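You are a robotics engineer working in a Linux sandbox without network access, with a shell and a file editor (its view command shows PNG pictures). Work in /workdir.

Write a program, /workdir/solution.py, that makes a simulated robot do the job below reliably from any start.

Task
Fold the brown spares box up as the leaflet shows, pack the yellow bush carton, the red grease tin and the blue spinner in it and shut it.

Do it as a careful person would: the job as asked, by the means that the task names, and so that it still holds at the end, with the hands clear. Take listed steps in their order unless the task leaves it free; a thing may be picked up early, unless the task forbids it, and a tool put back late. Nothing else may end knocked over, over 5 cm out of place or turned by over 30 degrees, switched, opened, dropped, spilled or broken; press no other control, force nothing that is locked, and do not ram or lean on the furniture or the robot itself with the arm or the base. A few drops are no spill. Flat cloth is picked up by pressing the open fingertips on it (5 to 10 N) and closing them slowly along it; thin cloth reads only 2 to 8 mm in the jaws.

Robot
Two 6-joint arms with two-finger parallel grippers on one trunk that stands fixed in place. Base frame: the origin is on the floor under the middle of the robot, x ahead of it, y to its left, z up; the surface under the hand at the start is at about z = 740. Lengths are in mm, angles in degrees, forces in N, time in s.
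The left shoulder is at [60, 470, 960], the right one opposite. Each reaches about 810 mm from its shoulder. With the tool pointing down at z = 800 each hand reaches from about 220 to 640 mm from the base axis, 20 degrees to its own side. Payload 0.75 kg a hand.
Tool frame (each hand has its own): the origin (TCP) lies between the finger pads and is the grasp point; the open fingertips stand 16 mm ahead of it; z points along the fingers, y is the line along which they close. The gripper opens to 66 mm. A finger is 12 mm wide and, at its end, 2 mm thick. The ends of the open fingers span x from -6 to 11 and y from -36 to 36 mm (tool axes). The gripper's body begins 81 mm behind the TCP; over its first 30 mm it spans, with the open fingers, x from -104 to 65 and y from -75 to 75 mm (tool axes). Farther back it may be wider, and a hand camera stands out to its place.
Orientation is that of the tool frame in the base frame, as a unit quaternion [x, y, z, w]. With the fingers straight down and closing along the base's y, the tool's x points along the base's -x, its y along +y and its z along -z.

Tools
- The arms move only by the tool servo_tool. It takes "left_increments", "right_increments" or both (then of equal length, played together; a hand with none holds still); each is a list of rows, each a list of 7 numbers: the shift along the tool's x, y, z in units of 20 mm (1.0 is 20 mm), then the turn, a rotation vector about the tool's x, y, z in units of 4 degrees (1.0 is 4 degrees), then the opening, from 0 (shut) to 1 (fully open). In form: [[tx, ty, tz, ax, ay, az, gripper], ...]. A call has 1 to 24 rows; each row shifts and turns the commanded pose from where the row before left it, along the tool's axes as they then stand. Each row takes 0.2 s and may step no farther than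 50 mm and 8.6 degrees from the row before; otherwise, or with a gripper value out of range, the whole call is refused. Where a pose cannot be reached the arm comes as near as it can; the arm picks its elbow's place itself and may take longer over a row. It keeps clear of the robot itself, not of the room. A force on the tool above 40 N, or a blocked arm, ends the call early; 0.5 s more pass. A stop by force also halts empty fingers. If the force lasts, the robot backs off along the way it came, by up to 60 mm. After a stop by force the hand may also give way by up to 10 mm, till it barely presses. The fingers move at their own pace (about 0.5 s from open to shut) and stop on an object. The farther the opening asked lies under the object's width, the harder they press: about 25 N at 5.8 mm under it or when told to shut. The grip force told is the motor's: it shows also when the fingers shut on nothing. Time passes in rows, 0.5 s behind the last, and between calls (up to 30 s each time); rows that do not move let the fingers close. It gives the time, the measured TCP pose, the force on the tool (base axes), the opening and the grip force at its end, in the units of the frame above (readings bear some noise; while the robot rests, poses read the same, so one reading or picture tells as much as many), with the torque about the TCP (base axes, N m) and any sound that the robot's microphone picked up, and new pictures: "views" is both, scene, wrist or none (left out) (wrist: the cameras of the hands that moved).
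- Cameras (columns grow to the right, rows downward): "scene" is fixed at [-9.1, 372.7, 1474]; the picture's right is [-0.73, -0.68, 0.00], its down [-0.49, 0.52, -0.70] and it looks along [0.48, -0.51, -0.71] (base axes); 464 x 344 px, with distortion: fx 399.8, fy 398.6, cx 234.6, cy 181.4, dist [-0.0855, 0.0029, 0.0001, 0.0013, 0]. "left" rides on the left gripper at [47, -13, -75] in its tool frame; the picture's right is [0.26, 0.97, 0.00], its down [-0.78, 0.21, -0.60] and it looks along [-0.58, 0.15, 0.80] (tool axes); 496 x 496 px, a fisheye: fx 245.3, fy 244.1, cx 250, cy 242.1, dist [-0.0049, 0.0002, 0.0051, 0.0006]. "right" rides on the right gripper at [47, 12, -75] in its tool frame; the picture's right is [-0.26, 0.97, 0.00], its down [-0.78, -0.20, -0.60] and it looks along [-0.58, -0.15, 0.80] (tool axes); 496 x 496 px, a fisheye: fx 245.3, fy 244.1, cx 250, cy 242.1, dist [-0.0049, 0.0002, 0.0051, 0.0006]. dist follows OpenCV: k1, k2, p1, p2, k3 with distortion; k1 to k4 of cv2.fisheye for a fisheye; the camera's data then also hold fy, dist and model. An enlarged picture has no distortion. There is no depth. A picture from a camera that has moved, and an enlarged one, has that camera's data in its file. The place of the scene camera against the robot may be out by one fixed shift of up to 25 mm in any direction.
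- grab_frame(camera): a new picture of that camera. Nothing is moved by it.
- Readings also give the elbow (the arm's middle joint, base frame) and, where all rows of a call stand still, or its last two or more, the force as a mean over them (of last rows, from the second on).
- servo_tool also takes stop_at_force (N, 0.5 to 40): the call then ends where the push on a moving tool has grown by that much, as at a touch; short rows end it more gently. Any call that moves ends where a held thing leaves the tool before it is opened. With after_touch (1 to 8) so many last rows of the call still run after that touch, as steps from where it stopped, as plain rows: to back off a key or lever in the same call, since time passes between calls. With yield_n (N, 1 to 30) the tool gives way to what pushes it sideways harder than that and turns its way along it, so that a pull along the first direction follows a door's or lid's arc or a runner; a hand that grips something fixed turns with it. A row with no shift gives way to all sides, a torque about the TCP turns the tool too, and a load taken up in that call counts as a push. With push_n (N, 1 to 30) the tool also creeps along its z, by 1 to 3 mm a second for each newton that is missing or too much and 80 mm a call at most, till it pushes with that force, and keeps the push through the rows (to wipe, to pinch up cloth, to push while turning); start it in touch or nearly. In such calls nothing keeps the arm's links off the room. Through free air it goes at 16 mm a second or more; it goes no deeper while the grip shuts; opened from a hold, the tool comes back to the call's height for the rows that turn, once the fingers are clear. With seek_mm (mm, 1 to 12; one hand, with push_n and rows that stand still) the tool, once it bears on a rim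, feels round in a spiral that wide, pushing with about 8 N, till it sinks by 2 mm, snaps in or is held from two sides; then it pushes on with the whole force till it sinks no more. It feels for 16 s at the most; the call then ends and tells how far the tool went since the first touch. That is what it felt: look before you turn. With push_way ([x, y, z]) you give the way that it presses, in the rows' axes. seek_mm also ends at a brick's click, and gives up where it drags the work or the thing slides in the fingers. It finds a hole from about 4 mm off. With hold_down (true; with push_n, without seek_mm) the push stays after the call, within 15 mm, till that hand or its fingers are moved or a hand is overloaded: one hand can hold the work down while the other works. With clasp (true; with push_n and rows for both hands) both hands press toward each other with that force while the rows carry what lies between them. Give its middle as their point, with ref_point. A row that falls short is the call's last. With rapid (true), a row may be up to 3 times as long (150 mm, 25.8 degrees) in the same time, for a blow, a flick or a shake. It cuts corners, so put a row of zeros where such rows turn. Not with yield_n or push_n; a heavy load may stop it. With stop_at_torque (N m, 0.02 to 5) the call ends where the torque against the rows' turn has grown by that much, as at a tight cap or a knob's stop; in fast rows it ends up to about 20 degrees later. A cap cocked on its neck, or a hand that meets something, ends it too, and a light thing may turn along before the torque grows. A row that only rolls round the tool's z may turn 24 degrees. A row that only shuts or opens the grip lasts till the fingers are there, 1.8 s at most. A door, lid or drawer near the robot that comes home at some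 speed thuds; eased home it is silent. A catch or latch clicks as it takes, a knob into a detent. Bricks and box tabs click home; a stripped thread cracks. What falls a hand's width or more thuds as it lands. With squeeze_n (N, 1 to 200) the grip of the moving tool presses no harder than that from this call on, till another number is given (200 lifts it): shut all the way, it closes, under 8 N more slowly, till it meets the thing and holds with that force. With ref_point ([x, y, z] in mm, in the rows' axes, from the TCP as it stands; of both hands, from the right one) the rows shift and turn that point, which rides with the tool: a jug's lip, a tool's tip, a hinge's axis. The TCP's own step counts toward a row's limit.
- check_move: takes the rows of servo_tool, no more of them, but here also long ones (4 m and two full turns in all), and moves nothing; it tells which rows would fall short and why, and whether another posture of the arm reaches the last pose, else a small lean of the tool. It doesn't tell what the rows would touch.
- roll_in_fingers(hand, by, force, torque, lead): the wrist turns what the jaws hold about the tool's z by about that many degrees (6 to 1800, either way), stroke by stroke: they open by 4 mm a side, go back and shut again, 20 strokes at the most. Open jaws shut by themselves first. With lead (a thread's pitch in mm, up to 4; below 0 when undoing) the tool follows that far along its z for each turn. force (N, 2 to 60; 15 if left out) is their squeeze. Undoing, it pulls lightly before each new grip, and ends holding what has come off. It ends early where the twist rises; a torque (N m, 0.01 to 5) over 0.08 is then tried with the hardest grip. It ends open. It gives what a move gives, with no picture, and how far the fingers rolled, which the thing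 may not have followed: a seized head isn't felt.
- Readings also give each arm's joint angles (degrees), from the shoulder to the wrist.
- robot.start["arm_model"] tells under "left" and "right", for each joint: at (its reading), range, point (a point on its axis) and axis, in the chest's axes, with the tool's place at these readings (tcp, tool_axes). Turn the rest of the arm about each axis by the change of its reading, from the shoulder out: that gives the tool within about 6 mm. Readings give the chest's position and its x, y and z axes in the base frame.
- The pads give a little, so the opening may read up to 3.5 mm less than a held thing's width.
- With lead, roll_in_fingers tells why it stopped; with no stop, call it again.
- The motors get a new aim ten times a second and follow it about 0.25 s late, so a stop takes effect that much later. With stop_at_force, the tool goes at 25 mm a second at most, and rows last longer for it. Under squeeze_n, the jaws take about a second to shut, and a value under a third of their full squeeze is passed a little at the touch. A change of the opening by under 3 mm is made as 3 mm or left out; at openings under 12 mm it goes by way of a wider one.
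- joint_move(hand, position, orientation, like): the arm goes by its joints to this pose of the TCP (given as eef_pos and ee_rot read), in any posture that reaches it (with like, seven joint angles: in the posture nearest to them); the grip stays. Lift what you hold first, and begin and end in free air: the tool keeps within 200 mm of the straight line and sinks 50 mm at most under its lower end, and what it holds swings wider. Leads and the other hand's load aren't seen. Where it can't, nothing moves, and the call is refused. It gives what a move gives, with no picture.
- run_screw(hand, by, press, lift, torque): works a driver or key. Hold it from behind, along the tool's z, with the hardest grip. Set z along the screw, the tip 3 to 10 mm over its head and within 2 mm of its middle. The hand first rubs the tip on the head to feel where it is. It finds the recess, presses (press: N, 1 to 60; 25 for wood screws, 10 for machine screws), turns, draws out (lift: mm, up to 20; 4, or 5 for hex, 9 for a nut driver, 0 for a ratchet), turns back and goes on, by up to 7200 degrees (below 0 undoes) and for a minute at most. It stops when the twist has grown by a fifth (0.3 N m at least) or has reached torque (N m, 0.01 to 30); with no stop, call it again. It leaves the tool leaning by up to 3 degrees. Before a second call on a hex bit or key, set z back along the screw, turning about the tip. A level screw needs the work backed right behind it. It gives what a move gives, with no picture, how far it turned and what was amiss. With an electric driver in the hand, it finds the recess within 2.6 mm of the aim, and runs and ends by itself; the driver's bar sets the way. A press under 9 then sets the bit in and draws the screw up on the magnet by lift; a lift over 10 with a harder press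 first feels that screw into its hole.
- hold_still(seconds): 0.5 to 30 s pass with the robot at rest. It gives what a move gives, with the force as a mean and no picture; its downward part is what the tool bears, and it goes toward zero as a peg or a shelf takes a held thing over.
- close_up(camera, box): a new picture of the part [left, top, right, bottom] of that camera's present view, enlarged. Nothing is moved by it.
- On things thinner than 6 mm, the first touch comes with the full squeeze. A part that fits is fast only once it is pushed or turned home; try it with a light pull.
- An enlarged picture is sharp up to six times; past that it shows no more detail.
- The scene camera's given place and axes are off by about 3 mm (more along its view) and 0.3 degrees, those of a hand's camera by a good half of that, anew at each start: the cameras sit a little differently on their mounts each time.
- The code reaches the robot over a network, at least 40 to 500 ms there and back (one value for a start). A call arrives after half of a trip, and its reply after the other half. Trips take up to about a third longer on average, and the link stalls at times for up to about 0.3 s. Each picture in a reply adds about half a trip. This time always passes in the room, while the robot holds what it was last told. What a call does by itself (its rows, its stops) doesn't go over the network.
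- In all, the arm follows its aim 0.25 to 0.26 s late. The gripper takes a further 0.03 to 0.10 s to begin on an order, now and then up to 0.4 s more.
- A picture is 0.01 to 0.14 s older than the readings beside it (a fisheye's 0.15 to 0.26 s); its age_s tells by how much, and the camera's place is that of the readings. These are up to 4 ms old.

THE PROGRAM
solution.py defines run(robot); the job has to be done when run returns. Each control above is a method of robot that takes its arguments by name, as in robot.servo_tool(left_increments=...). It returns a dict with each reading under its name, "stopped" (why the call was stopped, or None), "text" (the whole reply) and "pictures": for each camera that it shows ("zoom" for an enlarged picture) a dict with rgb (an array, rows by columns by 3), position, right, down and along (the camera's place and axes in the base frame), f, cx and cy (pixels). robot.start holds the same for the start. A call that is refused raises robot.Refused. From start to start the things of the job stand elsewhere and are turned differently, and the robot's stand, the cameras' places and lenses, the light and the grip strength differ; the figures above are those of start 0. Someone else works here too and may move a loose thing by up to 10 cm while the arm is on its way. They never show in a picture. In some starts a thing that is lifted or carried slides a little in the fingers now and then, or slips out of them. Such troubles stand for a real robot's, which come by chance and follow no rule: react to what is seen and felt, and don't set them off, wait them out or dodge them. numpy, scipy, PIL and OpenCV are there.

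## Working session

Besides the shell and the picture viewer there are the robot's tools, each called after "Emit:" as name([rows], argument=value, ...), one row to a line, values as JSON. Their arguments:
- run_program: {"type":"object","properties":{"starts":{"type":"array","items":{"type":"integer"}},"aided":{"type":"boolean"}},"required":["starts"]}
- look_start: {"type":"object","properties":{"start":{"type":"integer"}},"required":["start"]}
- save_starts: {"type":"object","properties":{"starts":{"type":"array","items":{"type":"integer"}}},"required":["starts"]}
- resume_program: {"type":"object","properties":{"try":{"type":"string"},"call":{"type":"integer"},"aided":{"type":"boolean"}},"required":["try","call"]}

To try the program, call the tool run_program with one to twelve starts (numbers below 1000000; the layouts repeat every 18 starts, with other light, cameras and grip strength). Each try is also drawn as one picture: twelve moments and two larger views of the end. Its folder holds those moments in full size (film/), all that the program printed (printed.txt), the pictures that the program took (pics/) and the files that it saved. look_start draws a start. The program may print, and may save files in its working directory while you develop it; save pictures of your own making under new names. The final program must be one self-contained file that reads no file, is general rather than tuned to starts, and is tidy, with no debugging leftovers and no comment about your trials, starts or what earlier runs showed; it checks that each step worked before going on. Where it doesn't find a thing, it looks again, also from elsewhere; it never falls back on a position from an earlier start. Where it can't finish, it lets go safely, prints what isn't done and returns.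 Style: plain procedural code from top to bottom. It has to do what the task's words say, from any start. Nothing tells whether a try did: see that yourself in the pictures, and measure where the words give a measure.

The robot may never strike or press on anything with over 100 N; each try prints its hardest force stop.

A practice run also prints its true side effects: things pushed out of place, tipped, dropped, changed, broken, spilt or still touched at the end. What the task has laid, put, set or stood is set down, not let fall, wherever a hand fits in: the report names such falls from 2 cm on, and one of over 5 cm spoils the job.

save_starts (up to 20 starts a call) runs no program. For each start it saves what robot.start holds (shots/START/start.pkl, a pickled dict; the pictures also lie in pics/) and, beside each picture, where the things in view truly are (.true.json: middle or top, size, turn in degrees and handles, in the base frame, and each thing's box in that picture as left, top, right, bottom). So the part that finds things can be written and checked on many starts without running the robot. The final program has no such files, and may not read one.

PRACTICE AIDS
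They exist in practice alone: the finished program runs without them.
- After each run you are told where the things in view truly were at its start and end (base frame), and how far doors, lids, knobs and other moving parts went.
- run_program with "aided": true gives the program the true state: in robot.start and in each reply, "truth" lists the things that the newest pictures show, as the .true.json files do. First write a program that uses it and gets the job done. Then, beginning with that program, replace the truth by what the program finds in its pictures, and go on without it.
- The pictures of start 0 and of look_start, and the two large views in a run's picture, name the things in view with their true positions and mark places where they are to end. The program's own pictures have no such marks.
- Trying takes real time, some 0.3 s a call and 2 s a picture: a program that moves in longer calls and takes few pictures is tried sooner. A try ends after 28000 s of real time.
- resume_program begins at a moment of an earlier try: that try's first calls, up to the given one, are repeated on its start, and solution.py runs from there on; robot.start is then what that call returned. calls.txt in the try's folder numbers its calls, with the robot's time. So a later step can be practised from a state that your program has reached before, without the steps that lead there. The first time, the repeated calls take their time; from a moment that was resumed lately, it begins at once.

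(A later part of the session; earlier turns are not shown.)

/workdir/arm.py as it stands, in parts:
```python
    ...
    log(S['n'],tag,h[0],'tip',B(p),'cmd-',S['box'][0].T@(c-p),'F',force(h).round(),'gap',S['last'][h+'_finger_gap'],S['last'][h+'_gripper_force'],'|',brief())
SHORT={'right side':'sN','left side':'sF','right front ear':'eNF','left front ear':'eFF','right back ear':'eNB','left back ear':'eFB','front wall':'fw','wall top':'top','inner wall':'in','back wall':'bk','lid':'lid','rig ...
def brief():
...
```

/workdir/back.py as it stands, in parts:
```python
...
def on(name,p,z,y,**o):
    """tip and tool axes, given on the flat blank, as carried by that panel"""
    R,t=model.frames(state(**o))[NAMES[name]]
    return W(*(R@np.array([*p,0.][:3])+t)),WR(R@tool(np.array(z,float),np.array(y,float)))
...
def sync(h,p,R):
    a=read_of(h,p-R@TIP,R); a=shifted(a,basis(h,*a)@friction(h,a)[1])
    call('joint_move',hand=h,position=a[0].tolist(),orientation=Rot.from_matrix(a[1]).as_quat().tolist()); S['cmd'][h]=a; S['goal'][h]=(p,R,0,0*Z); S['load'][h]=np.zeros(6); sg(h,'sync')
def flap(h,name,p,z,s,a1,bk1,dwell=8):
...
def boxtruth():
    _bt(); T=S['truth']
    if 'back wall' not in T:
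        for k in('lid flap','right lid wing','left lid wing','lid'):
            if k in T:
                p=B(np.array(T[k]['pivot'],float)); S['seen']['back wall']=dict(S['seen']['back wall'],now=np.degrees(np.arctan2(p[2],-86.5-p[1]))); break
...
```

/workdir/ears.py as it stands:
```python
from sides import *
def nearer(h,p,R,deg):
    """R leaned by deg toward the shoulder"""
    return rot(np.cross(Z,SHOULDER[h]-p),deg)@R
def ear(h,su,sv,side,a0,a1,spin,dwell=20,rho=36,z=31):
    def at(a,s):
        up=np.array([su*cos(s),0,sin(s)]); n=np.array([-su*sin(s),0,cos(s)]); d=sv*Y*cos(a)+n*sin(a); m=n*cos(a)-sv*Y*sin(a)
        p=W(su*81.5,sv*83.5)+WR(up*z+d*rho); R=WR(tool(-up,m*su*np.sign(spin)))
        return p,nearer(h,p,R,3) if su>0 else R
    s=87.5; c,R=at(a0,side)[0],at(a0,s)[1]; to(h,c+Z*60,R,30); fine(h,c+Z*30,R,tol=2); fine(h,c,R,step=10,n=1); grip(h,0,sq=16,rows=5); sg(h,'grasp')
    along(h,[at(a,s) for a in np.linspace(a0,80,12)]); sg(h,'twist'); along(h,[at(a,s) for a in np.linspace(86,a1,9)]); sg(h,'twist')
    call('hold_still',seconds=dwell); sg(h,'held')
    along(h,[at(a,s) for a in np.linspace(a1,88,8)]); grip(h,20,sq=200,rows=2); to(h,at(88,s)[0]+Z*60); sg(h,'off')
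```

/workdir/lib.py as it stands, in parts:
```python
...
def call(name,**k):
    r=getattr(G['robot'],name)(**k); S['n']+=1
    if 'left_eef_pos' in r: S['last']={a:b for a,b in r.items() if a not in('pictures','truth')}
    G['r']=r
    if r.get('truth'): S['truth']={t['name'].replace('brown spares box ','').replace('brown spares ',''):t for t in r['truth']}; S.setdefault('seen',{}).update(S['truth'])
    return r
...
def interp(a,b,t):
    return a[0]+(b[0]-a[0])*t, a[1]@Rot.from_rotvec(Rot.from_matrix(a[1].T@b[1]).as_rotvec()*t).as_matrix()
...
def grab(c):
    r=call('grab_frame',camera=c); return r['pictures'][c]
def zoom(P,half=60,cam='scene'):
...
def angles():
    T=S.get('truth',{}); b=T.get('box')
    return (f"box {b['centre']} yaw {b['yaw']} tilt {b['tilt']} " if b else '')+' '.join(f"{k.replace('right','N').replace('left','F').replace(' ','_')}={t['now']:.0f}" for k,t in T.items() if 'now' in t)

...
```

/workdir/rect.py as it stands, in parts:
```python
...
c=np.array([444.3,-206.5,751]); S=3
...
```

View /workdir/v.png

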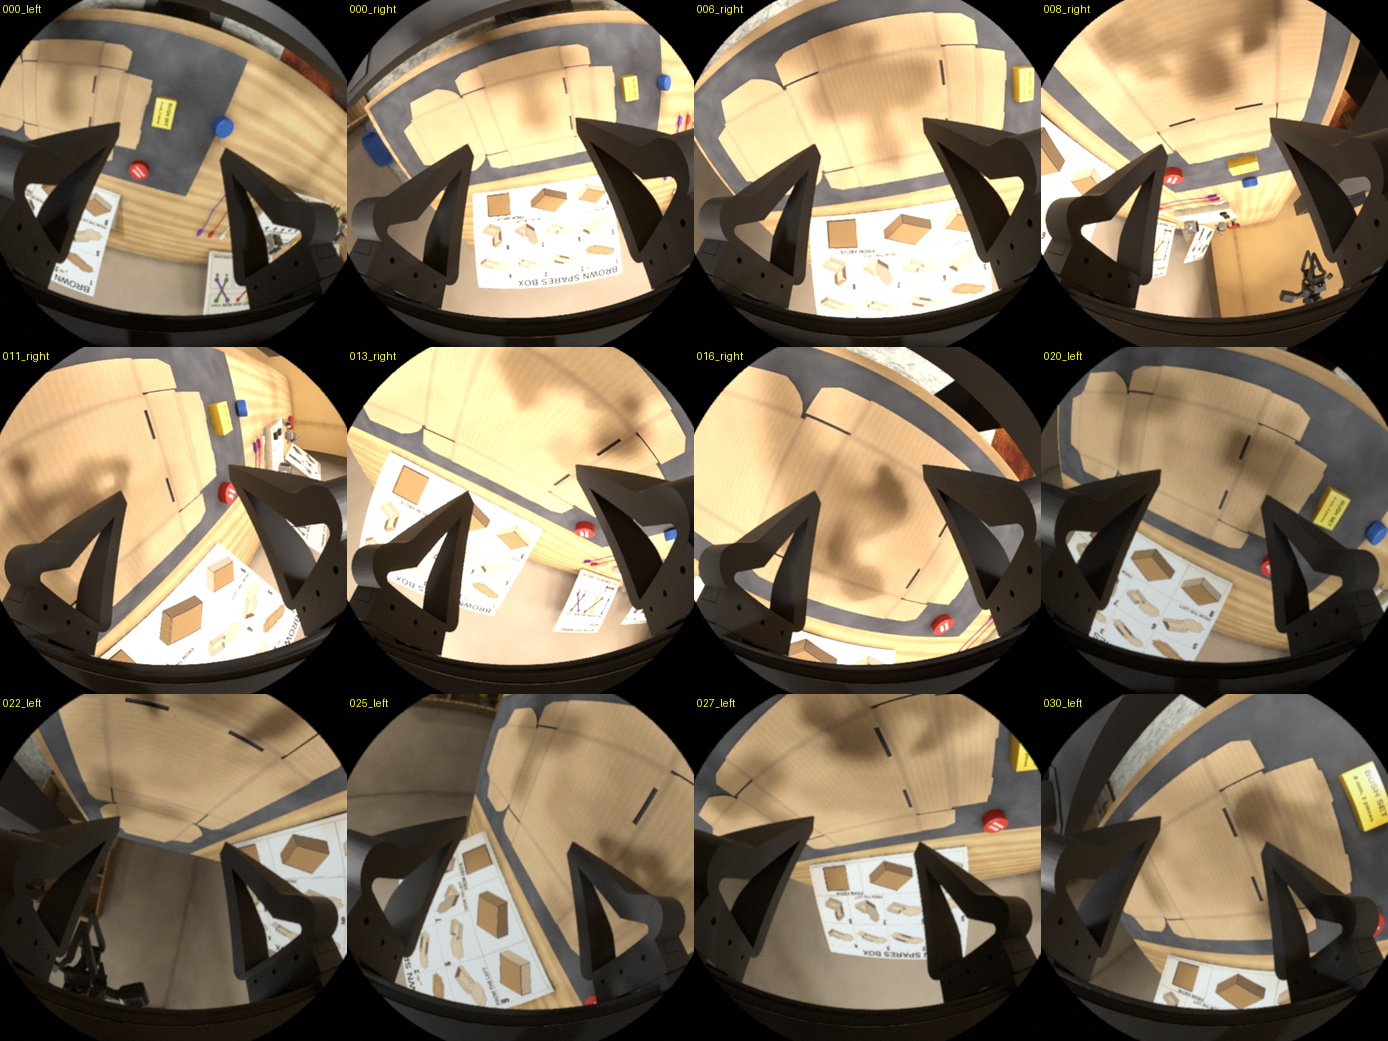

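```bash
mkdir -p /workdir/old /workdir/src; cd /workdir; mv arm.py back.py cal.py ears.py fit*.py fold.py fr*.py kin.py lib.py model.py mont.py mot.py pipe.py rect.py reg.py sides.py stage.py t[1-5].py top.py tr.py old/; cp dev.py old/
cat > src/a_motion.py <<'EOF'
"""Folds the brown spares box from its flat blank, packs the carton, the tin and the spinner, and shuts it.

Lengths are in mm, angles in degrees, forces in N. A pose is a pair (position, axes). The box frame has its
origin in the middle of the box's floor, x toward the far side, y toward the front wall and z up. Hands are
steered by the point between their fingertips, and in the box frame unless another frame is given.
"""
import re

import cv2
import numpy as np
from scipy.optimize import least_squares
from scipy.spatial.transform import Rotation

X, Y, Z = np.eye(3)
ROOM = (np.zeros(3), np.eye(3))
HANDS = ('left', 'right')
TABLE_TOP = 740.0
BOARD_TOP = 748.0

LINK = {}
ARM = {}
BOX = {}


class Trouble(Exception):
    """A step did not go as it should."""


def need(condition, complaint):
    if not condition:
        raise Trouble(complaint)


# ---------------------------------------------------------------- geometry

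def sin(angle):
    return np.sin(np.radians(angle))


def cos(angle):
    return np.cos(np.radians(angle))


def vec(*parts):
    return np.array(parts, float)


def length(vector):
    return np.linalg.norm(vector)


def unit(vector):
    return vector / length(vector)


def rotation(vector):
    return cv2.Rodrigues(np.radians(vector))[0]


def rot(axis, angle):
    return rotation(unit(axis) * angle)


def angle_about(axis, start, end):
    return np.degrees(np.arctan2(np.cross(start, end) @ axis, start @ end))


def heading(axes):
    return np.degrees(np.arctan2(axes[1, 0], axes[0, 0]))


def down(lean=0, spin=0):
    """Tool axes with the fingers down, spun about the upright and then leaned about x."""
    return rot(X, lean) @ rot(Z, spin) @ np.diag([-1.0, 1.0, -1.0])


def compose(frame, pose):
    return frame[0] + frame[1] @ pose[0], frame[1] @ pose[1]


def within(frame, pose):
    return frame[1].T @ (pose[0] - frame[0]), frame[1].T @ pose[1]


def flat_pose(x, y, yaw, z=0.0):
    return vec(x, y, z), rot(Z, yaw)


def difference(pose, other):
    """The shift and the rotation vector that lead from other to pose."""
    return np.r_[pose[0] - other[0], Rotation.from_matrix(pose[1] @ other[1].T).as_rotvec(degrees=True)]


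def shifted(pose, change):
    return pose[0] + change[:3], rotation(change[3:]) @ pose[1]


# ---------------------------------------------------------------- the arms

SHOULDER = {'left': vec(60, 470, 960), 'right': vec(60, -470, 960)}
UPPER_ARM, FOREARM, WRIST = 306.0, 300.0, 200.0
TIP = vec(3.5, 0, 16)
OPEN = 66.0
STIFFNESS = vec(75, 280, 215, 78, 37, 10.4)
# What is learnt of each arm from its pictures, with the spread to expect: the zeros of the six joints,
# the place of the shoulder, and the shift and turn of the camera on its mount.
ERROR_SPREAD = np.repeat([2.0, 1.5, 1.5, 0.2], [6, 3, 3, 3])


def upper_joints(hand, wrist):
    """The elbow's place and axis and the forearm's direction for a place of the wrist."""
    reach = wrist - SHOULDER[hand]
    axis = unit(np.cross(Z, reach))
    span = min(length(reach), UPPER_ARM + FOREARM - 1)
    rise = np.degrees(np.arccos((UPPER_ARM ** 2 + span ** 2 - FOREARM ** 2) / (2 * UPPER_ARM * span)))
    elbow = SHOULDER[hand] + UPPER_ARM * rot(axis, -rise) @ unit(reach)
    return elbow, axis, unit(wrist - elbow)


def joint_axes(hand, pose):
    """A point on each joint's axis, and the axes, for a pose of the TCP."""
    fingers = pose[1][:, 2]
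    wrist = pose[0] - WRIST * fingers
    elbow, axis, forearm = upper_joints(hand, wrist)
    return (np.array([SHOULDER[hand], SHOULDER[hand], elbow, wrist, wrist, wrist]),
            np.array([Z, axis, axis, forearm, unit(np.cross(forearm, fingers)), fingers]))


def tcp_of(pose):
    return pose[0] - pose[1] @ TIP, pose[1]


def posture(hand, pose):
    """The wrist's distance from the shoulder and its three angles, for a pose of the tip."""
    points, (_, _, elbow_axis, forearm, pitch_axis, fingers) = joint_axes(hand, tcp_of(pose))
    return vec(length(points[3] - points[0]), angle_about(forearm, elbow_axis, pitch_axis),
               angle_about(pitch_axis, forearm, fingers), angle_about(fingers, pitch_axis, pose[1][:, 1]))


def strain(hand, pose):
    """How far a pose of the tip lies outside the arm's easy range; 0 inside it."""
    span, twist, pitch, roll = posture(hand, pose)
    return np.maximum([245 - span, span - 565, abs(twist) - 160, pitch - 118, 15 - pitch, abs(roll) - 165], 0).sum()


def jacobian(position, points, axes):
    return np.vstack([np.radians(np.cross(axes, position - points)).T, axes.T])


def in_joints(matrix, change):
    weights = vec(1, 1, 1, 4, 4, 4)
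    matrix = matrix * weights[:, None]
    return np.linalg.solve(matrix.T @ matrix + 0.05 * np.eye(6), matrix.T @ (change * weights))


def weight_on_joints(position, points, axes):
    """The torque of the arm's own weight about each joint, in rough units."""
    middles = np.array([points[0] + points[2], points[2] + points[3], points[3] + position]) / 2
    masses = vec(1, 1, 1.2)
    return vec(*[masses[first:] @ (np.cross(middles[first:] - point, Z) @ axis) / 1000
                 for first, point, axis in zip((0, 0, 1, 2, 2, 2), points, axes)])


def play_and_sag(position, points, axes):
    """How far each joint trails its command from friction, and how far it sags under the arm's weight."""
    _, shoulder, elbow = weight_on_joints(position, points, axes)[:3]
    return (vec(0.12, 0.16 + 0.67 * abs(shoulder), 0.2 + 0.52 * abs(elbow), 0.18, 0.22, 0.19),
            vec(0, 1.08 * shoulder - 0.13, 0.58 * elbow, 0, 0, 0))


def lead_for_load(pose, points, axes, load):
    """How far each joint's command must lead for the tip to exert this force and torque (N mm)."""
    tip = pose[0] + pose[1] @ TIP
    return np.degrees((np.cross(axes, tip - points) @ load[:3] + axes @ load[3:]) / 1000 / STIFFNESS)


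def true_pose(read, points, axes, errors):
    position, frame = read
    for point, axis, angle in zip(points[::-1], axes[::-1], errors[5::-1]):
        turn = rotation(axis * angle)
        position, frame = point + turn @ (position - point), turn @ frame
    return position + errors[6:9], frame


def as_true(hand, read):
    return true_pose(read, *joint_axes(hand, read), ARM[hand]['errors'])


def as_read(hand, pose):
    read = pose
    for _ in range(3):
        found = as_true(hand, read)
        read = read[0] + pose[0] - found[0], pose[1] @ found[1].T @ read[1]
    return read


# ---------------------------------------------------------------- moving

def call(control, **arguments):
    reply = getattr(LINK['robot'], control)(**arguments)
    if 'left_eef_pos' in reply:
        LINK['reply'] = reply
    LINK['clicks'] += reply['text'].count('click')
    return reply


def reading(hand):
    reply = LINK['reply']
    return vec(*reply[hand + '_eef_pos']), Rotation.from_quat(reply[hand + '_ee_rot']).as_matrix()


def gap(hand):
    return LINK['reply'][hand + '_finger_gap']


def tip(hand, frame=None):
    return within(frame or BOX['frame'], compose(as_true(hand, reading(hand)), (TIP, np.eye(3))))


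def wait(seconds):
    call('hold_still', seconds=seconds)


def play(commands, **options):
    """Sends commands (position, axes, opening), one a row. Gives why and where it was stopped, or None."""
    for first in range(0, len(next(iter(commands.values()))), 24):
        rows = {hand + '_increments': [] for hand in commands}
        for hand, path in commands.items():
            arm = ARM[hand]
            for position, axes, arm['opening'] in path[first:first + 24]:
                change = difference((position, axes), arm['command'])
                change /= max(1, length(change[:3]) / 49, length(change[3:]) / 8.5)
                local = change.reshape(2, 3) @ arm['command'][1] / [[20], [4]]
                rows[hand + '_increments'].append([*local.ravel().tolist(), float(np.clip(arm['opening'] / OPEN, 0, 1))])
                arm['command'] = shifted(arm['command'], change)
        reply = call('servo_tool', **rows, **options)
        if reply['stopped']:
            for hand in HANDS:
                pose = reading(hand)
                joints = joint_axes(hand, pose)
                ARM[hand]['command'] = shifted(pose, 0.9 * jacobian(pose[0], *joints) @ play_and_sag(pose[0], *joints)[1])
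            row = re.search(r'stopped in row (\d+)', reply['text'])
            return reply['text'], first + (int(row[1]) - 1 if row else 0)
        need('out of reach' not in reply['text'], 'a pose was out of reach')
    return None


def commands_for(hand, path):
    """The commands that make the soft, sticking joints carry the tip along a path of (position, axes, opening, load)."""
    arm = ARM[hand]
    last = reading(hand)
    joints = joint_axes(hand, last)
    slack, sag = play_and_sag(last[0], *joints)
    lead = in_joints(jacobian(last[0], *joints), difference(arm['command'], last))
    lead = np.clip(lead - lead_for_load(last, *joints, arm['load']) - sag, -slack - 0.7, slack + 0.7)
    commands = []
    for position, axes, opening, load in path:
        pose = as_read(hand, tcp_of((position, axes)))
        joints = joint_axes(hand, pose)
        matrix = jacobian(pose[0], *joints)
        motion = in_joints(matrix, difference(pose, last))
        slack, sag = play_and_sag(pose[0], *joints)
        slack *= np.interp(-load[2], [6, 12], [1, 0])
        lead = np.where(motion > 0, np.maximum(lead, np.minimum(lead + 8 * motion, slack)),
                        np.minimum(lead, np.maximum(lead + 8 * motion, -slack)))
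        lead += (np.clip(lead, -slack, slack) - lead) * (np.minimum(abs(motion), 1) if load[2] > -6 else 1)
        commands.append((*shifted(pose, matrix @ (lead + sag + lead_for_load(pose, *joints, load))), opening))
        last = pose
    arm['load'] = path[-1][3]
    return commands


def filled_in(waypoint, last, frame):
    """A waypoint in the base frame, with what it leaves out taken from the last one."""
    position, axes, opening, load = (*waypoint, None, None, None, None)[:4]
    return (last[0] if position is None else frame[0] + frame[1] @ position,
            last[1] if axes is None else frame[1] @ axes,
            last[2] if opening is None else opening,
            last[3] if load is None else (np.r_[load, 0, 0, 0][:6].reshape(2, 3) @ frame[1].T).ravel())


def present(hand):
    return (*tip(hand, ROOM), ARM[hand]['opening'], ARM[hand]['load'])


def move(waypoints, frame=None, step=30, turn=6.5, rest=1, **options):
    """Leads each hand's tip through its waypoints (position, axes, opening, load to exert)."""
    last = {hand: present(hand) for hand in waypoints}
    paths = {hand: [] for hand in waypoints}
    for stage in zip(*waypoints.values()):
        goals = {hand: filled_in(point, last[hand], frame or BOX['frame']) for hand, point in zip(waypoints, stage)}
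        changes = {hand: difference(goals[hand], last[hand]) for hand in goals}
        count = int(np.ceil(max(max(length(c[:3]) / step, length(c[3:]) / turn, 1) for c in changes.values())))
        for hand, (_, _, opening, load) in last.items():
            paths[hand] += [(*shifted(last[hand], changes[hand] * share), opening + (goals[hand][2] - opening) * share,
                             load + (goals[hand][3] - load) * share) for share in np.arange(1, count + 1) / count]
        last = goals
    for _ in range(6):
        commands = {hand: commands_for(hand, path) for hand, path in paths.items()}
        stop = play({hand: rows + rows[-1:] * rest for hand, rows in commands.items()}, **options)
        if stop is None:
            return
        need('left the tool' in stop[0], 'a hand met something in its way')
        need(not any(ARM[hand]['carries'] for hand in paths), 'a thing slipped out of the fingers')
        paths = {hand: path[min(stop[1], len(path) - 1):] for hand, path in paths.items()}
        for hand in HANDS:
            if hand not in paths and ARM[hand]['load'].any():
                paths[hand] = [present(hand)] * len(next(iter(paths.values())))
    raise Trouble('a move was stopped again and again')


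def along(hand, waypoints, **options):
    move({hand: waypoints}, **options)


def to(hand, position=None, axes=None, opening=None, load=None, **options):
    move({hand: [(position, axes, opening, load)]}, **options)


def settle(hand, position, axes, tolerance=0.8, repeats=3, frame=None, step=30):
    """Goes to a pose, and again while the tip rests off it."""
    for _ in range(repeats + 1):
        to(hand, position, axes, frame=frame, step=step)
        error = difference(tip(hand, frame), (position, axes))
        if length(error[:3]) < tolerance and length(error[3:]) < tolerance / 2:
            return


def travel(hand, position, axes, opening=None, frame=None):
    """Takes the tip straight through free air while the three wrist joints turn evenly."""
    start, goal = tip(hand, ROOM), compose(frame or BOX['frame'], (position, axes))
    first, last = posture(hand, start)[1:], posture(hand, goal)[1:]
    count = int(max(length(goal[0] - start[0]) / 38, length(difference(goal, start)[3:]) / 6.5, abs(last - first).max() / 7)) + 1
    path, axes = [], start[1]
    for share in np.arange(1, count) / count:
        position = start[0] + (goal[0] - start[0]) * share
        twist, pitch, roll = first + (last - first) * share
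        for _ in range(6):
            _, elbow_axis, forearm = upper_joints(hand, position - axes @ (TIP + WRIST * Z))
            pitch_axis = rot(forearm, twist) @ elbow_axis
            fingers = rot(pitch_axis, pitch) @ forearm
            closing = rot(fingers, roll) @ pitch_axis
            wanted = np.column_stack([np.cross(closing, fingers), closing, fingers])
            axes = rotation(0.6 * difference((position, wanted), (position, axes))[3:]) @ axes
        path.append((position, axes, opening))
    along(hand, path + [(*goal, opening)], frame=ROOM, step=45, turn=8)


def grip(hand, opening, squeeze=200, rows=4):
    """Moves only the fingers."""
    if play({hand: [(*ARM[hand]['command'], opening)] * rows}, squeeze_n=squeeze):
        move({each: [()] for each in HANDS if each == hand or ARM[each]['load'].any()})


def force_at(offset, force):
    return np.r_[force, np.cross(offset, force)]


def press(hand, spot, axes, force=26):
    """Sets the shut fingers on a spot from above and keeps it pressed down."""
    spot = spot + 5 * abs(axes[2, 0]) * Z
    travel(hand, vec(*spot[:2], max(spot[2] + 40, 85)), axes, 0)
    to(hand, spot + 25 * Z, axes)
    settle(hand, spot + 6 * Z, axes, 1.5, step=10)
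    to(hand, spot, axes, load=-5 * Z, step=3)
    to(hand, load=-force * Z, rest=2)
    need(abs(tip(hand)[0][2] - spot[2]) < 6, 'the fingers did not come down on the box')


def lift_off(hand):
    """Takes the fingers off what they press on."""
    to(hand, load=0 * Z)
    position, axes = tip(hand)
    to(hand, position - 25 * axes[:, 2] + 55 * Z)


EOF
cat > src/b_vision.py <<'EOF'
# ---------------------------------------------------------------- the blank

HALF = 1.5
FLOOR = BOARD_TOP + HALF
SIDE_OUTLINE = [(81.5, -83.5), (132.3, -83.5), (132.3, 83.5), (81.5, 83.5)]
EAR_OUTLINE = [(85, 83.5), (130.8, 83.5), (130.8, 123), (120.8, 143), (85, 143)]
WING_OUTLINE = [(77.5, -294.5), (120, -278), (120, -192), (112, -175), (103, -161), (95, -151.5), (86, -146), (77.5, -144.5)]
SLOT_OUTLINE = [(26.5, 77.5), (26.5, 82.3), (63, 82.3), (63, 77.5)]


def mirrored(outline, x=-1, y=1):
    return [(x * u, y * v) for u, v in outline][::x * y]


def symmetric(half):
    return half + mirrored(half)


# name: (parent, a point on the crease, the crease's axis, outline), all as they lie in the flat blank
PANELS = {
    'floor': (None, None, None, symmetric([(81.5, -86.5), (81.5, 86.5)])),
    'near side': ('floor', -81.5 * X, Y, mirrored(SIDE_OUTLINE)),
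    'far side': ('floor', 81.5 * X, -Y, SIDE_OUTLINE),
    'near front ear': ('near side', 83.5 * Y, X, mirrored(EAR_OUTLINE)),
    'far front ear': ('far side', 83.5 * Y, X, EAR_OUTLINE),
    'near back ear': ('near side', -83.5 * Y, -X, mirrored(EAR_OUTLINE, -1, -1)),
    'far back ear': ('far side', -83.5 * Y, -X, mirrored(EAR_OUTLINE, 1, -1)),
    'front wall': ('floor', 86.5 * Y, X, symmetric([(81.5, 86.5), (83, 93), (83, 137.8)])),
    'wall top': ('front wall', 137.8 * Y, X, symmetric([(79, 137.8), (79, 144.6)])),
    'inner wall': ('wall top', 144.6 * Y, X,
                   symmetric([(79, 144.6), (76, 193.8), (62, 193.8), (60, 196.8), (30, 196.8), (28, 193.8)])),
    'back wall': ('floor', -86.5 * Y, -X, symmetric([(81.5, -138), (81.5, -86.5)])),
    'lid': ('back wall', -138 * Y, -X, symmetric([(77.5, -301), (77.5, -138)])),
    'near wing': ('lid', -77.5 * X, Y, mirrored(WING_OUTLINE)),
    'far wing': ('lid', 77.5 * X, -Y, WING_OUTLINE),
    'tuck flap': ('lid', -301 * Y, -X, symmetric([(61, -343), (72, -301)])),
}
SIDE = {-1: 'near', 1: 'far'}


def rim_points():
    """Points round every panel: their panel, place and direction, whether they are corners, and each panel's loops."""
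    panels, places, directions, corners, loops = [], [], [], [], []
    for index, (name, (_, _, _, outline)) in enumerate(PANELS.items()):
        loops.append([])
        for loop in [outline] + [SLOT_OUTLINE, mirrored(SLOT_OUTLINE)] * (name == 'floor'):
            first = len(places)
            for start, end in zip(loop, loop[1:] + loop[:1]):
                start, end = vec(*start, 0), vec(*end, 0)
                for share in np.linspace(0, 1, int(length(end - start) / 4) + 1, endpoint=False):
                    panels.append(index)
                    places.append(start + (end - start) * share)
                    directions.append(unit(end - start))
                    corners.append(share == 0)
            loops[-1].append(slice(first, len(places)))
    return np.array(panels), np.array(places), np.array(directions), np.array(corners), loops


RIM_PANEL, RIM, RIM_DIRECTION, RIM_CORNER, RIM_LOOPS = rim_points()


def panel_frames(angles):
    """For each panel, the motion that takes it from the flat blank to where these crease angles put it."""
    frames = {'floor': ROOM}
    for name, (parent, point, axis, _) in list(PANELS.items())[1:]:
        turn = rotation(axis * float(angles[name]))
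        frames[name] = compose(frames[parent], (point - turn @ point, turn))
    return frames


def folded(points, panels, angles):
    origins, axes = map(np.array, zip(*panel_frames(angles).values()))
    return origins[panels] + np.einsum('nij,nj->ni', axes[panels], points)


def angles_with(changes):
    return {**BOX['angles'], **changes}


# ---------------------------------------------------------------- pictures

def project(view, eye, points):
    """Pixels of points, for a pose of the hand given in the same frame as they are."""
    position, axes = compose(eye, view['mount'])
    local = (points - position) @ axes
    radius = np.hypot(local[..., 0], local[..., 1]) + 1e-9
    angle = np.arctan2(radius, local[..., 2])
    square = np.minimum(angle, 1.3) ** 2
    scale = angle * np.polyval([*view['dist'][::-1], 1], square) / radius
    return local[..., :2] * scale[..., None] * [view['f'], view['fy']] + [view['cx'], view['cy']]


def sample(image, pixels):
    pixels = np.atleast_3d(pixels.T).T.astype(np.float32) if pixels.ndim == 2 else pixels.astype(np.float32)
    return cv2.remap(image, pixels[..., 0], pixels[..., 1], cv2.INTER_LINEAR).squeeze()


def block(xs, ys, zs):
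    return np.array(np.meshgrid(*[np.linspace(*span, 4) for span in (xs, ys, zs)])).reshape(3, -1).T


def arm_parts(hand, whole):
    """Convex pieces that hold the fingers, or the whole hand and forearm, as points in the base frame."""
    position, axes = as_true(hand, reading(hand))
    half = gap(hand) / 2
    parts = [np.array([(x, side * (half + y), 16 - back) for back, low, high, thick in
                       ((-2, -6, 13, 4), (20, -16, 19, 14), (40, -25, 26, 24), (62, -34, 34, 32), (90, -34, 34, 32))
                       for x in np.linspace(low, high, 4) for y in (back * 0.05 - 2, thick)]) for side in (-1, 1)]
    if whole:
        parts += [block((-40, 40), (-82, 82), (-135, -60)), block((-118, 75), (-42, 42), (-160, -62)),
                  block((-50, 50), (-50, 50), (-245, -125))]
    parts = [position + part @ axes.T for part in parts]
    if whole:
        points, _ = joint_axes(hand, (position, axes))
        parts += [np.concatenate([point + block(*[(-45, 45)] * 3) for point in pair])
                  for pair in zip(np.linspace(points[3], points[2], 4), np.linspace(points[3], points[2], 4)[1:])]
    return parts


def eye_pose(read, joints, errors):
    """The pose of the hand that agrees with what its camera sees."""
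    return compose(true_pose(read, *joints, errors), (errors[9:12], rotation(errors[12:15])))


def picture(hand):
    """A picture of the hand's camera, with the hand's pose and the pixels that no arm covers."""
    wait(0.5)
    shot = call('grab_frame', camera=hand)['pictures'][hand]
    read = reading(hand)
    view = {key: shot[key] for key in ('f', 'fy', 'cx', 'cy', 'dist', 'rgb')}
    view.update(hand=hand, read=read, eye=eye_pose(read, joint_axes(hand, read), ARM[hand]['errors']),
                mount=within(read, (vec(*shot['position']), np.column_stack([shot[key] for key in ('right', 'down', 'along')]))))
    rows, columns = view['rgb'].shape[:2]
    clear = np.zeros((rows, columns), np.uint8)
    cv2.circle(clear, (int(view['cx']), int(view['cy'])), 258, 1, -1)
    clear[int(rows * 0.85):] = 0
    for each in HANDS:
        for part in arm_parts(each, each != hand):
            pixels = project(view, view['eye'], part)
            pixels = pixels[np.linalg.norm(pixels - [view['cx'], view['cy']], axis=1) < 1.9 * view['f']]
            if len(pixels) > 2:
                cv2.fillConvexPoly(clear, cv2.convexHull(pixels.astype(np.int32)), 0)
    view['clear'] = cv2.erode(clear, np.ones((5, 5), np.uint8), borderValue=0).astype(np.float32)
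    return view


def from_above(view, eye, image, middle, half_size, scale):
    """An image laid out on the level plane through middle, and the place of its first pixel."""
    corner = middle - vec(*half_size, 0)
    ys, xs = np.mgrid[:int(2 * half_size[1] / scale), :int(2 * half_size[0] / scale)] * scale
    return sample(image, project(view, eye, corner + np.dstack([xs, ys, 0 * xs]))), corner


def cardness(view):
    """About 1 where the picture has the colour of card, -1 where it has not, 0 where an arm hides it."""
    rgb = cv2.GaussianBlur(view['rgb'].astype(np.float32), (0, 0), 1)
    warmth = (rgb[..., 0] - rgb[..., 2]) / (rgb[..., 0] + rgb[..., 2] + 20)
    middle, span = ARM[view['hand']].get('warmth', (0.11, 0.1))
    return np.clip((warmth - middle) / span, -1, 1) * view['clear']


# ---------------------------------------------------------------- seeing the box

def silhouette(to_pixels, angles, shape):
    mask = np.zeros(shape, np.uint8)
    for layer in (-HALF, 0, HALF):
        pixels = np.round(to_pixels(folded(RIM + layer * Z, RIM_PANEL, angles)) * 16).astype(np.int32)
        for loops in RIM_LOOPS:
            cv2.fillPoly(mask, [pixels[loop] for loop in loops], 1, shift=4)
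    return mask.astype(np.float32)


def outline(view, eye, angles):
    """The rim points that bound the box in a picture: their panels, places in the blank, pixels and outward normals."""
    middle = folded(RIM, RIM_PANEL, angles)
    direction = folded(RIM + RIM_DIRECTION, RIM_PANEL, angles) - middle
    normal = folded(RIM + Z, RIM_PANEL, angles) - middle
    aside = np.cross(direction, middle - compose(eye, view['mount'])[0])
    aside *= (np.sign((aside * np.cross(direction, normal)).sum(1)) / np.linalg.norm(aside, axis=1))[:, None]
    layer = HALF * np.sign((aside * normal).sum(1))[:, None]
    edge = middle + layer * normal
    pixels = project(view, eye, edge)
    outward = (project(view, eye, edge + direction) - pixels)[:, ::-1] * [1, -1]
    stretch = np.linalg.norm(outward, axis=1)
    outward *= (np.sign(((project(view, eye, edge + aside) - pixels) * outward).sum(1)) / stretch)[:, None]
    mask = silhouette(lambda points: project(view, eye, points), angles, view['clear'].shape)
    keep = ~RIM_CORNER & (stretch > 0.25) & (sample(view['clear'], pixels) > 0.99)
    for distance in (2, 3.5):
        keep &= sample(mask, pixels + distance * outward) < 0.5
    return RIM_PANEL[keep], (RIM + layer * Z)[keep], pixels[keep], outward[keep]


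def edge_offsets(view, image, pixels, outward, reach):
    """How far along each normal the picture falls from light to dark, and whether it does so clearly."""
    steps = np.arange(-reach - 1.5, reach + 1.6, 0.5)
    lines = pixels[:, None] + outward[:, None] * steps[:, None]
    profile, clear = sample(image, lines), sample(view['clear'], lines)
    fall = (profile[:, :-4] - profile[:, 4:]) * (clear[:, :-4] * clear[:, 4:] > 0.99)
    steps = steps[2:-2]
    best = np.argmax((fall * np.exp(-0.5 * (steps / reach) ** 2))[:, 1:-1], axis=1) + 1
    rows = np.arange(len(pixels))
    before, peak, after = (fall[rows, best + shift] for shift in (-1, 0, 1))
    offsets = steps[best] + 0.5 * np.clip(0.5 * (after - before) / np.maximum(2 * peak - before - after, 1e-3), -1, 1)
    return offsets, peak > 5 + 0.07 * profile[rows, best]


def fit_box(view, eye, angles, box_spread, hand_spread, angle_spread, reaches):
    """Moves the box, the hand and some creases, each within its spread, till the outline lies on the picture's edges.

    Gives the box's shift, the hand's pose in the shifted box frame, the angles, and the counts of
    outline points that are in view and that found their edge.
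    """
    image = cv2.GaussianBlur(view['rgb'][..., 0].astype(np.float32), (0, 0), 0.7)
    spread = np.r_[np.repeat(box_spread, [2, 1]), np.repeat(hand_spread, 3), 0.3, list(angle_spread.values())]
    change = np.zeros(len(spread))

    def state(values):
        return (within(flat_pose(*values[:3]), shifted(eye, values[3:9])),
                {**angles, **{name: angles[name] + value for name, value in zip(angle_spread, values[10:])}})

    def misses(values):
        pose, bent = state(values)
        return ((project(view, pose, folded(points, panels, bent)) - edges) * outward).sum(1) + values[9]

    for reach in reaches:
        panels, points, pixels, outward = outline(view, *state(change))
        if len(points) < 20:
            return change[:3], *state(change), 0, 0
        offsets, found = edge_offsets(view, image, pixels, outward, reach)
        edges = pixels + outward * offsets[:, None]
        miss = misses(change)
        slopes = np.stack([(misses(change + 0.01 * step) - miss) / 0.01 for step in np.eye(len(change))], axis=1)
        step = np.zeros(len(change))
        for _ in range(5):
            weights = 0.3 * found / (1 + ((miss + slopes @ step) / max(reach / 4, 0.8)) ** 2) ** 2
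            step = -np.linalg.solve((slopes.T * weights) @ slopes + np.diag(spread ** -2.0),
                                    (slopes.T * weights) @ miss + change / spread ** 2)
        change += step
    return change[:3], *state(change), len(points), int((found & (abs(misses(change)) < 1.2)).sum())


def search_box(view, frame, angles, distance, turn):
    """The box frame, within that distance and turn of the given one, whose silhouette best covers card colour."""
    scale, half_size = 2.5, vec(260, 420)
    eye = within(frame, view['eye'])
    camera = compose(eye, view['mount'])[0]
    colour, corner = from_above(view, eye, cardness(view), -HALF * Z, half_size + distance, scale)
    shape = (2 * half_size[::-1] / scale).astype(int)
    best = (-np.inf,)
    for yaw in np.arange(-turn, turn + 1, 2.5):
        def to_pixels(points):
            rays = points @ rot(Z, yaw).T - camera
            return ((camera + rays * (camera[2] + HALF) / np.maximum(-rays[:, 2:], 40))[:, :2] + half_size) / scale
        inside = silhouette(to_pixels, angles, shape)
        ring = cv2.dilate(inside, np.ones((13, 13), np.uint8)) - inside
        rim = inside - cv2.erode(inside, np.ones((13, 13), np.uint8))
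        _, score, _, place = cv2.minMaxLoc(cv2.matchTemplate(colour, rim + 0.05 * inside - ring, cv2.TM_CCORR))
        best = max(best, (score, *(corner[:2] + half_size + scale * vec(*place)), yaw))
    return compose(frame, flat_pose(*best[1:]))


EOF
cat > build.sh <<'EOF'
cat /workdir/src/[a-z]_*.py > /workdir/sol.py
EOF
sh build.sh
cat > tv1.py <<'EOF'
import sys,pickle,json,time; from sol import *; import sol
from PIL import Image
np.set_printoptions(precision=1,suppress=True,linewidth=200)
class Fake:
    def __init__(s,st): s.start=st
    def hold_still(s,**k): return s.start
    def grab_frame(s,camera): return s.start
ims=[]
for k in range(18):
    st=pickle.load(open(f'shots/{k}/start.pkl','rb')); st['text']=''; LINK.update(robot=Fake(st),reply=st,clicks=0)
    for h in HANDS: ARM[h]=dict(errors=np.zeros(15))
    T={t['name']:t for t in json.load(open(f'shots/{k}/pics/000_right.true.json'))['things']}; b=T['brown spares box']
    t0=time.time(); v=picture('right'); A=dict.fromkeys(PANELS,0.)
    F=search_box(v,flat_pose(420,-150,0,FLOOR),A,250,30); t1=time.time()
    _,eye,_,n,m=fit_box(v,within(F,v['eye']),A,(.01,.01),(30,6),{},(24,18,12,8,6,4,3,2,2))
    print(k,reading('right')[0],F[0][:2]-b['centre'][:2],round(heading(F[1])-b['yaw']%360+180),n,m,difference(compose(flat_pose(*b['centre'][:2],b['yaw']-180,FLOOR),eye),v['eye']),round(t1-t0,1),round(time.time()-t1,1))
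    im=v['rgb'].copy(); im[v['clear']==0,2]+=70
    for p in outline(v,eye,A)[2]: im[int(p[1]+.5),int(p[0]+.5)]=(0,255,0)
    ims.append(im)
Image.fromarray(np.vstack([np.hstack(ims[i*3:i*3+3]) for i in range(2)])).save('v.png')
EOF
python3 tv1.py
```

```text
0 [ 337.4 -100.7 1021.5] [-14.5 -14. ] 2 231 210 [ 0.2  4.7  1.1  1.6 -2.1 -1.3] 0.3 0.1
1 [ 266.6 -110.5 1066.3] [ 11. -19.] 0 248 248 [-2.2  3.9  1.2  2.3  1.3  0.1] 0.2 0.1
2 [ 369.6 -193.2 1001.4] [9.5 5.5] 2 222 158 [-3.9  1.6 -0.2 -0.6  0.9 -1.5] 0.2 0.1
3 [ 279.8  -69.9 1026.2] [19. 18.] 10 173 173 [ 0.9 -9.2  6.  -0.6  3.9 -6. ] 0.2 0.1
4 [ 277.1  -79.5 1055. ] [-17.  -7.] -2 218 218 [ 1.5  4.   2.8  0.1 -2.1  1.5] 0.2 0.1
5 [ 319.6 -149.8 1040.4] [-15.5  -0.5] 1 263 263 [ 4.8  1.7 -0.1 -0.  -1.7 -1.2] 0.2 0.1
6 [ 338.4  -99.3 1015.4] [14.5  9. ] -2 253 253 [  2.6 -11.6   2.8  -0.    2.8   1.8] 0.2 0.1
7 [ 337.5 -101.6  987.5] [10.5  5.5] -2 244 243 [ 3.  -6.4  4.5  0.   2.7  0.6] 0.2 0.1
8 [ 343.5  -76.6 1000.7] [15.5 -7.5] 4 231 229 [-2.2  3.1  1.9  1.9  1.5 -4.3] 0.2 0.1
9 [283.7 -46.3 953.5] [ 15. -10.] 9 140 140 [-9.8  5.7  4.5  3.1  0.4 -5.2] 0.2 0.1
10 [ 281.4  -64.3 1045.7] [ 25.5 -29.5] -2 251 251 [-6.6  0.7 11.   4.3  3.9  1.6] 0.2 0.1
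11 [ 340.1  -92.1 1003.4] [-7.  10.5] 0 255 253 [ 0.8 -3.   2.3 -0.8 -1.  -0.7] 0.2 0.1
12 [ 330.3 -123.5 1018.2] [ -2.5 -38. ] -4 264 264 [-3.8  9.6  1.3  4.  -0.7  2.1] 0.2 0.1
13 [ 277.1  -79.2 1043.2] [ 8.  13.5] -2 237 237 [ 2.1 -8.4  4.2 -0.8  1.9  0.8] 0.2 0.1
14 [ 280.2  -66.4 1064. ] [  3.5 -15. ] 2 241 241 [-4.1  1.6  4.5  2.1  0.4 -1.1] 0.2 0.1
15 [ 337.2 -100.5  954.2] [-7.5 -7. ] 0 218 217 [ 0.2  4.  -0.3  0.2 -1.6  0.4] 0.2 0.1
16 [ 276.9  -79.2 1058.4] [16.5 16. ] 4 239 239 [ 2.7 -8.3  2.6 -0.3  3.2 -3. ] 0.2 0.1
17 [ 373.2 -186.2 1000.4] [15.  -4.5] 4 264 264 [-2.4 -4.7  4.6  1.8  3.2 -4.4] 0.2 0.1
```

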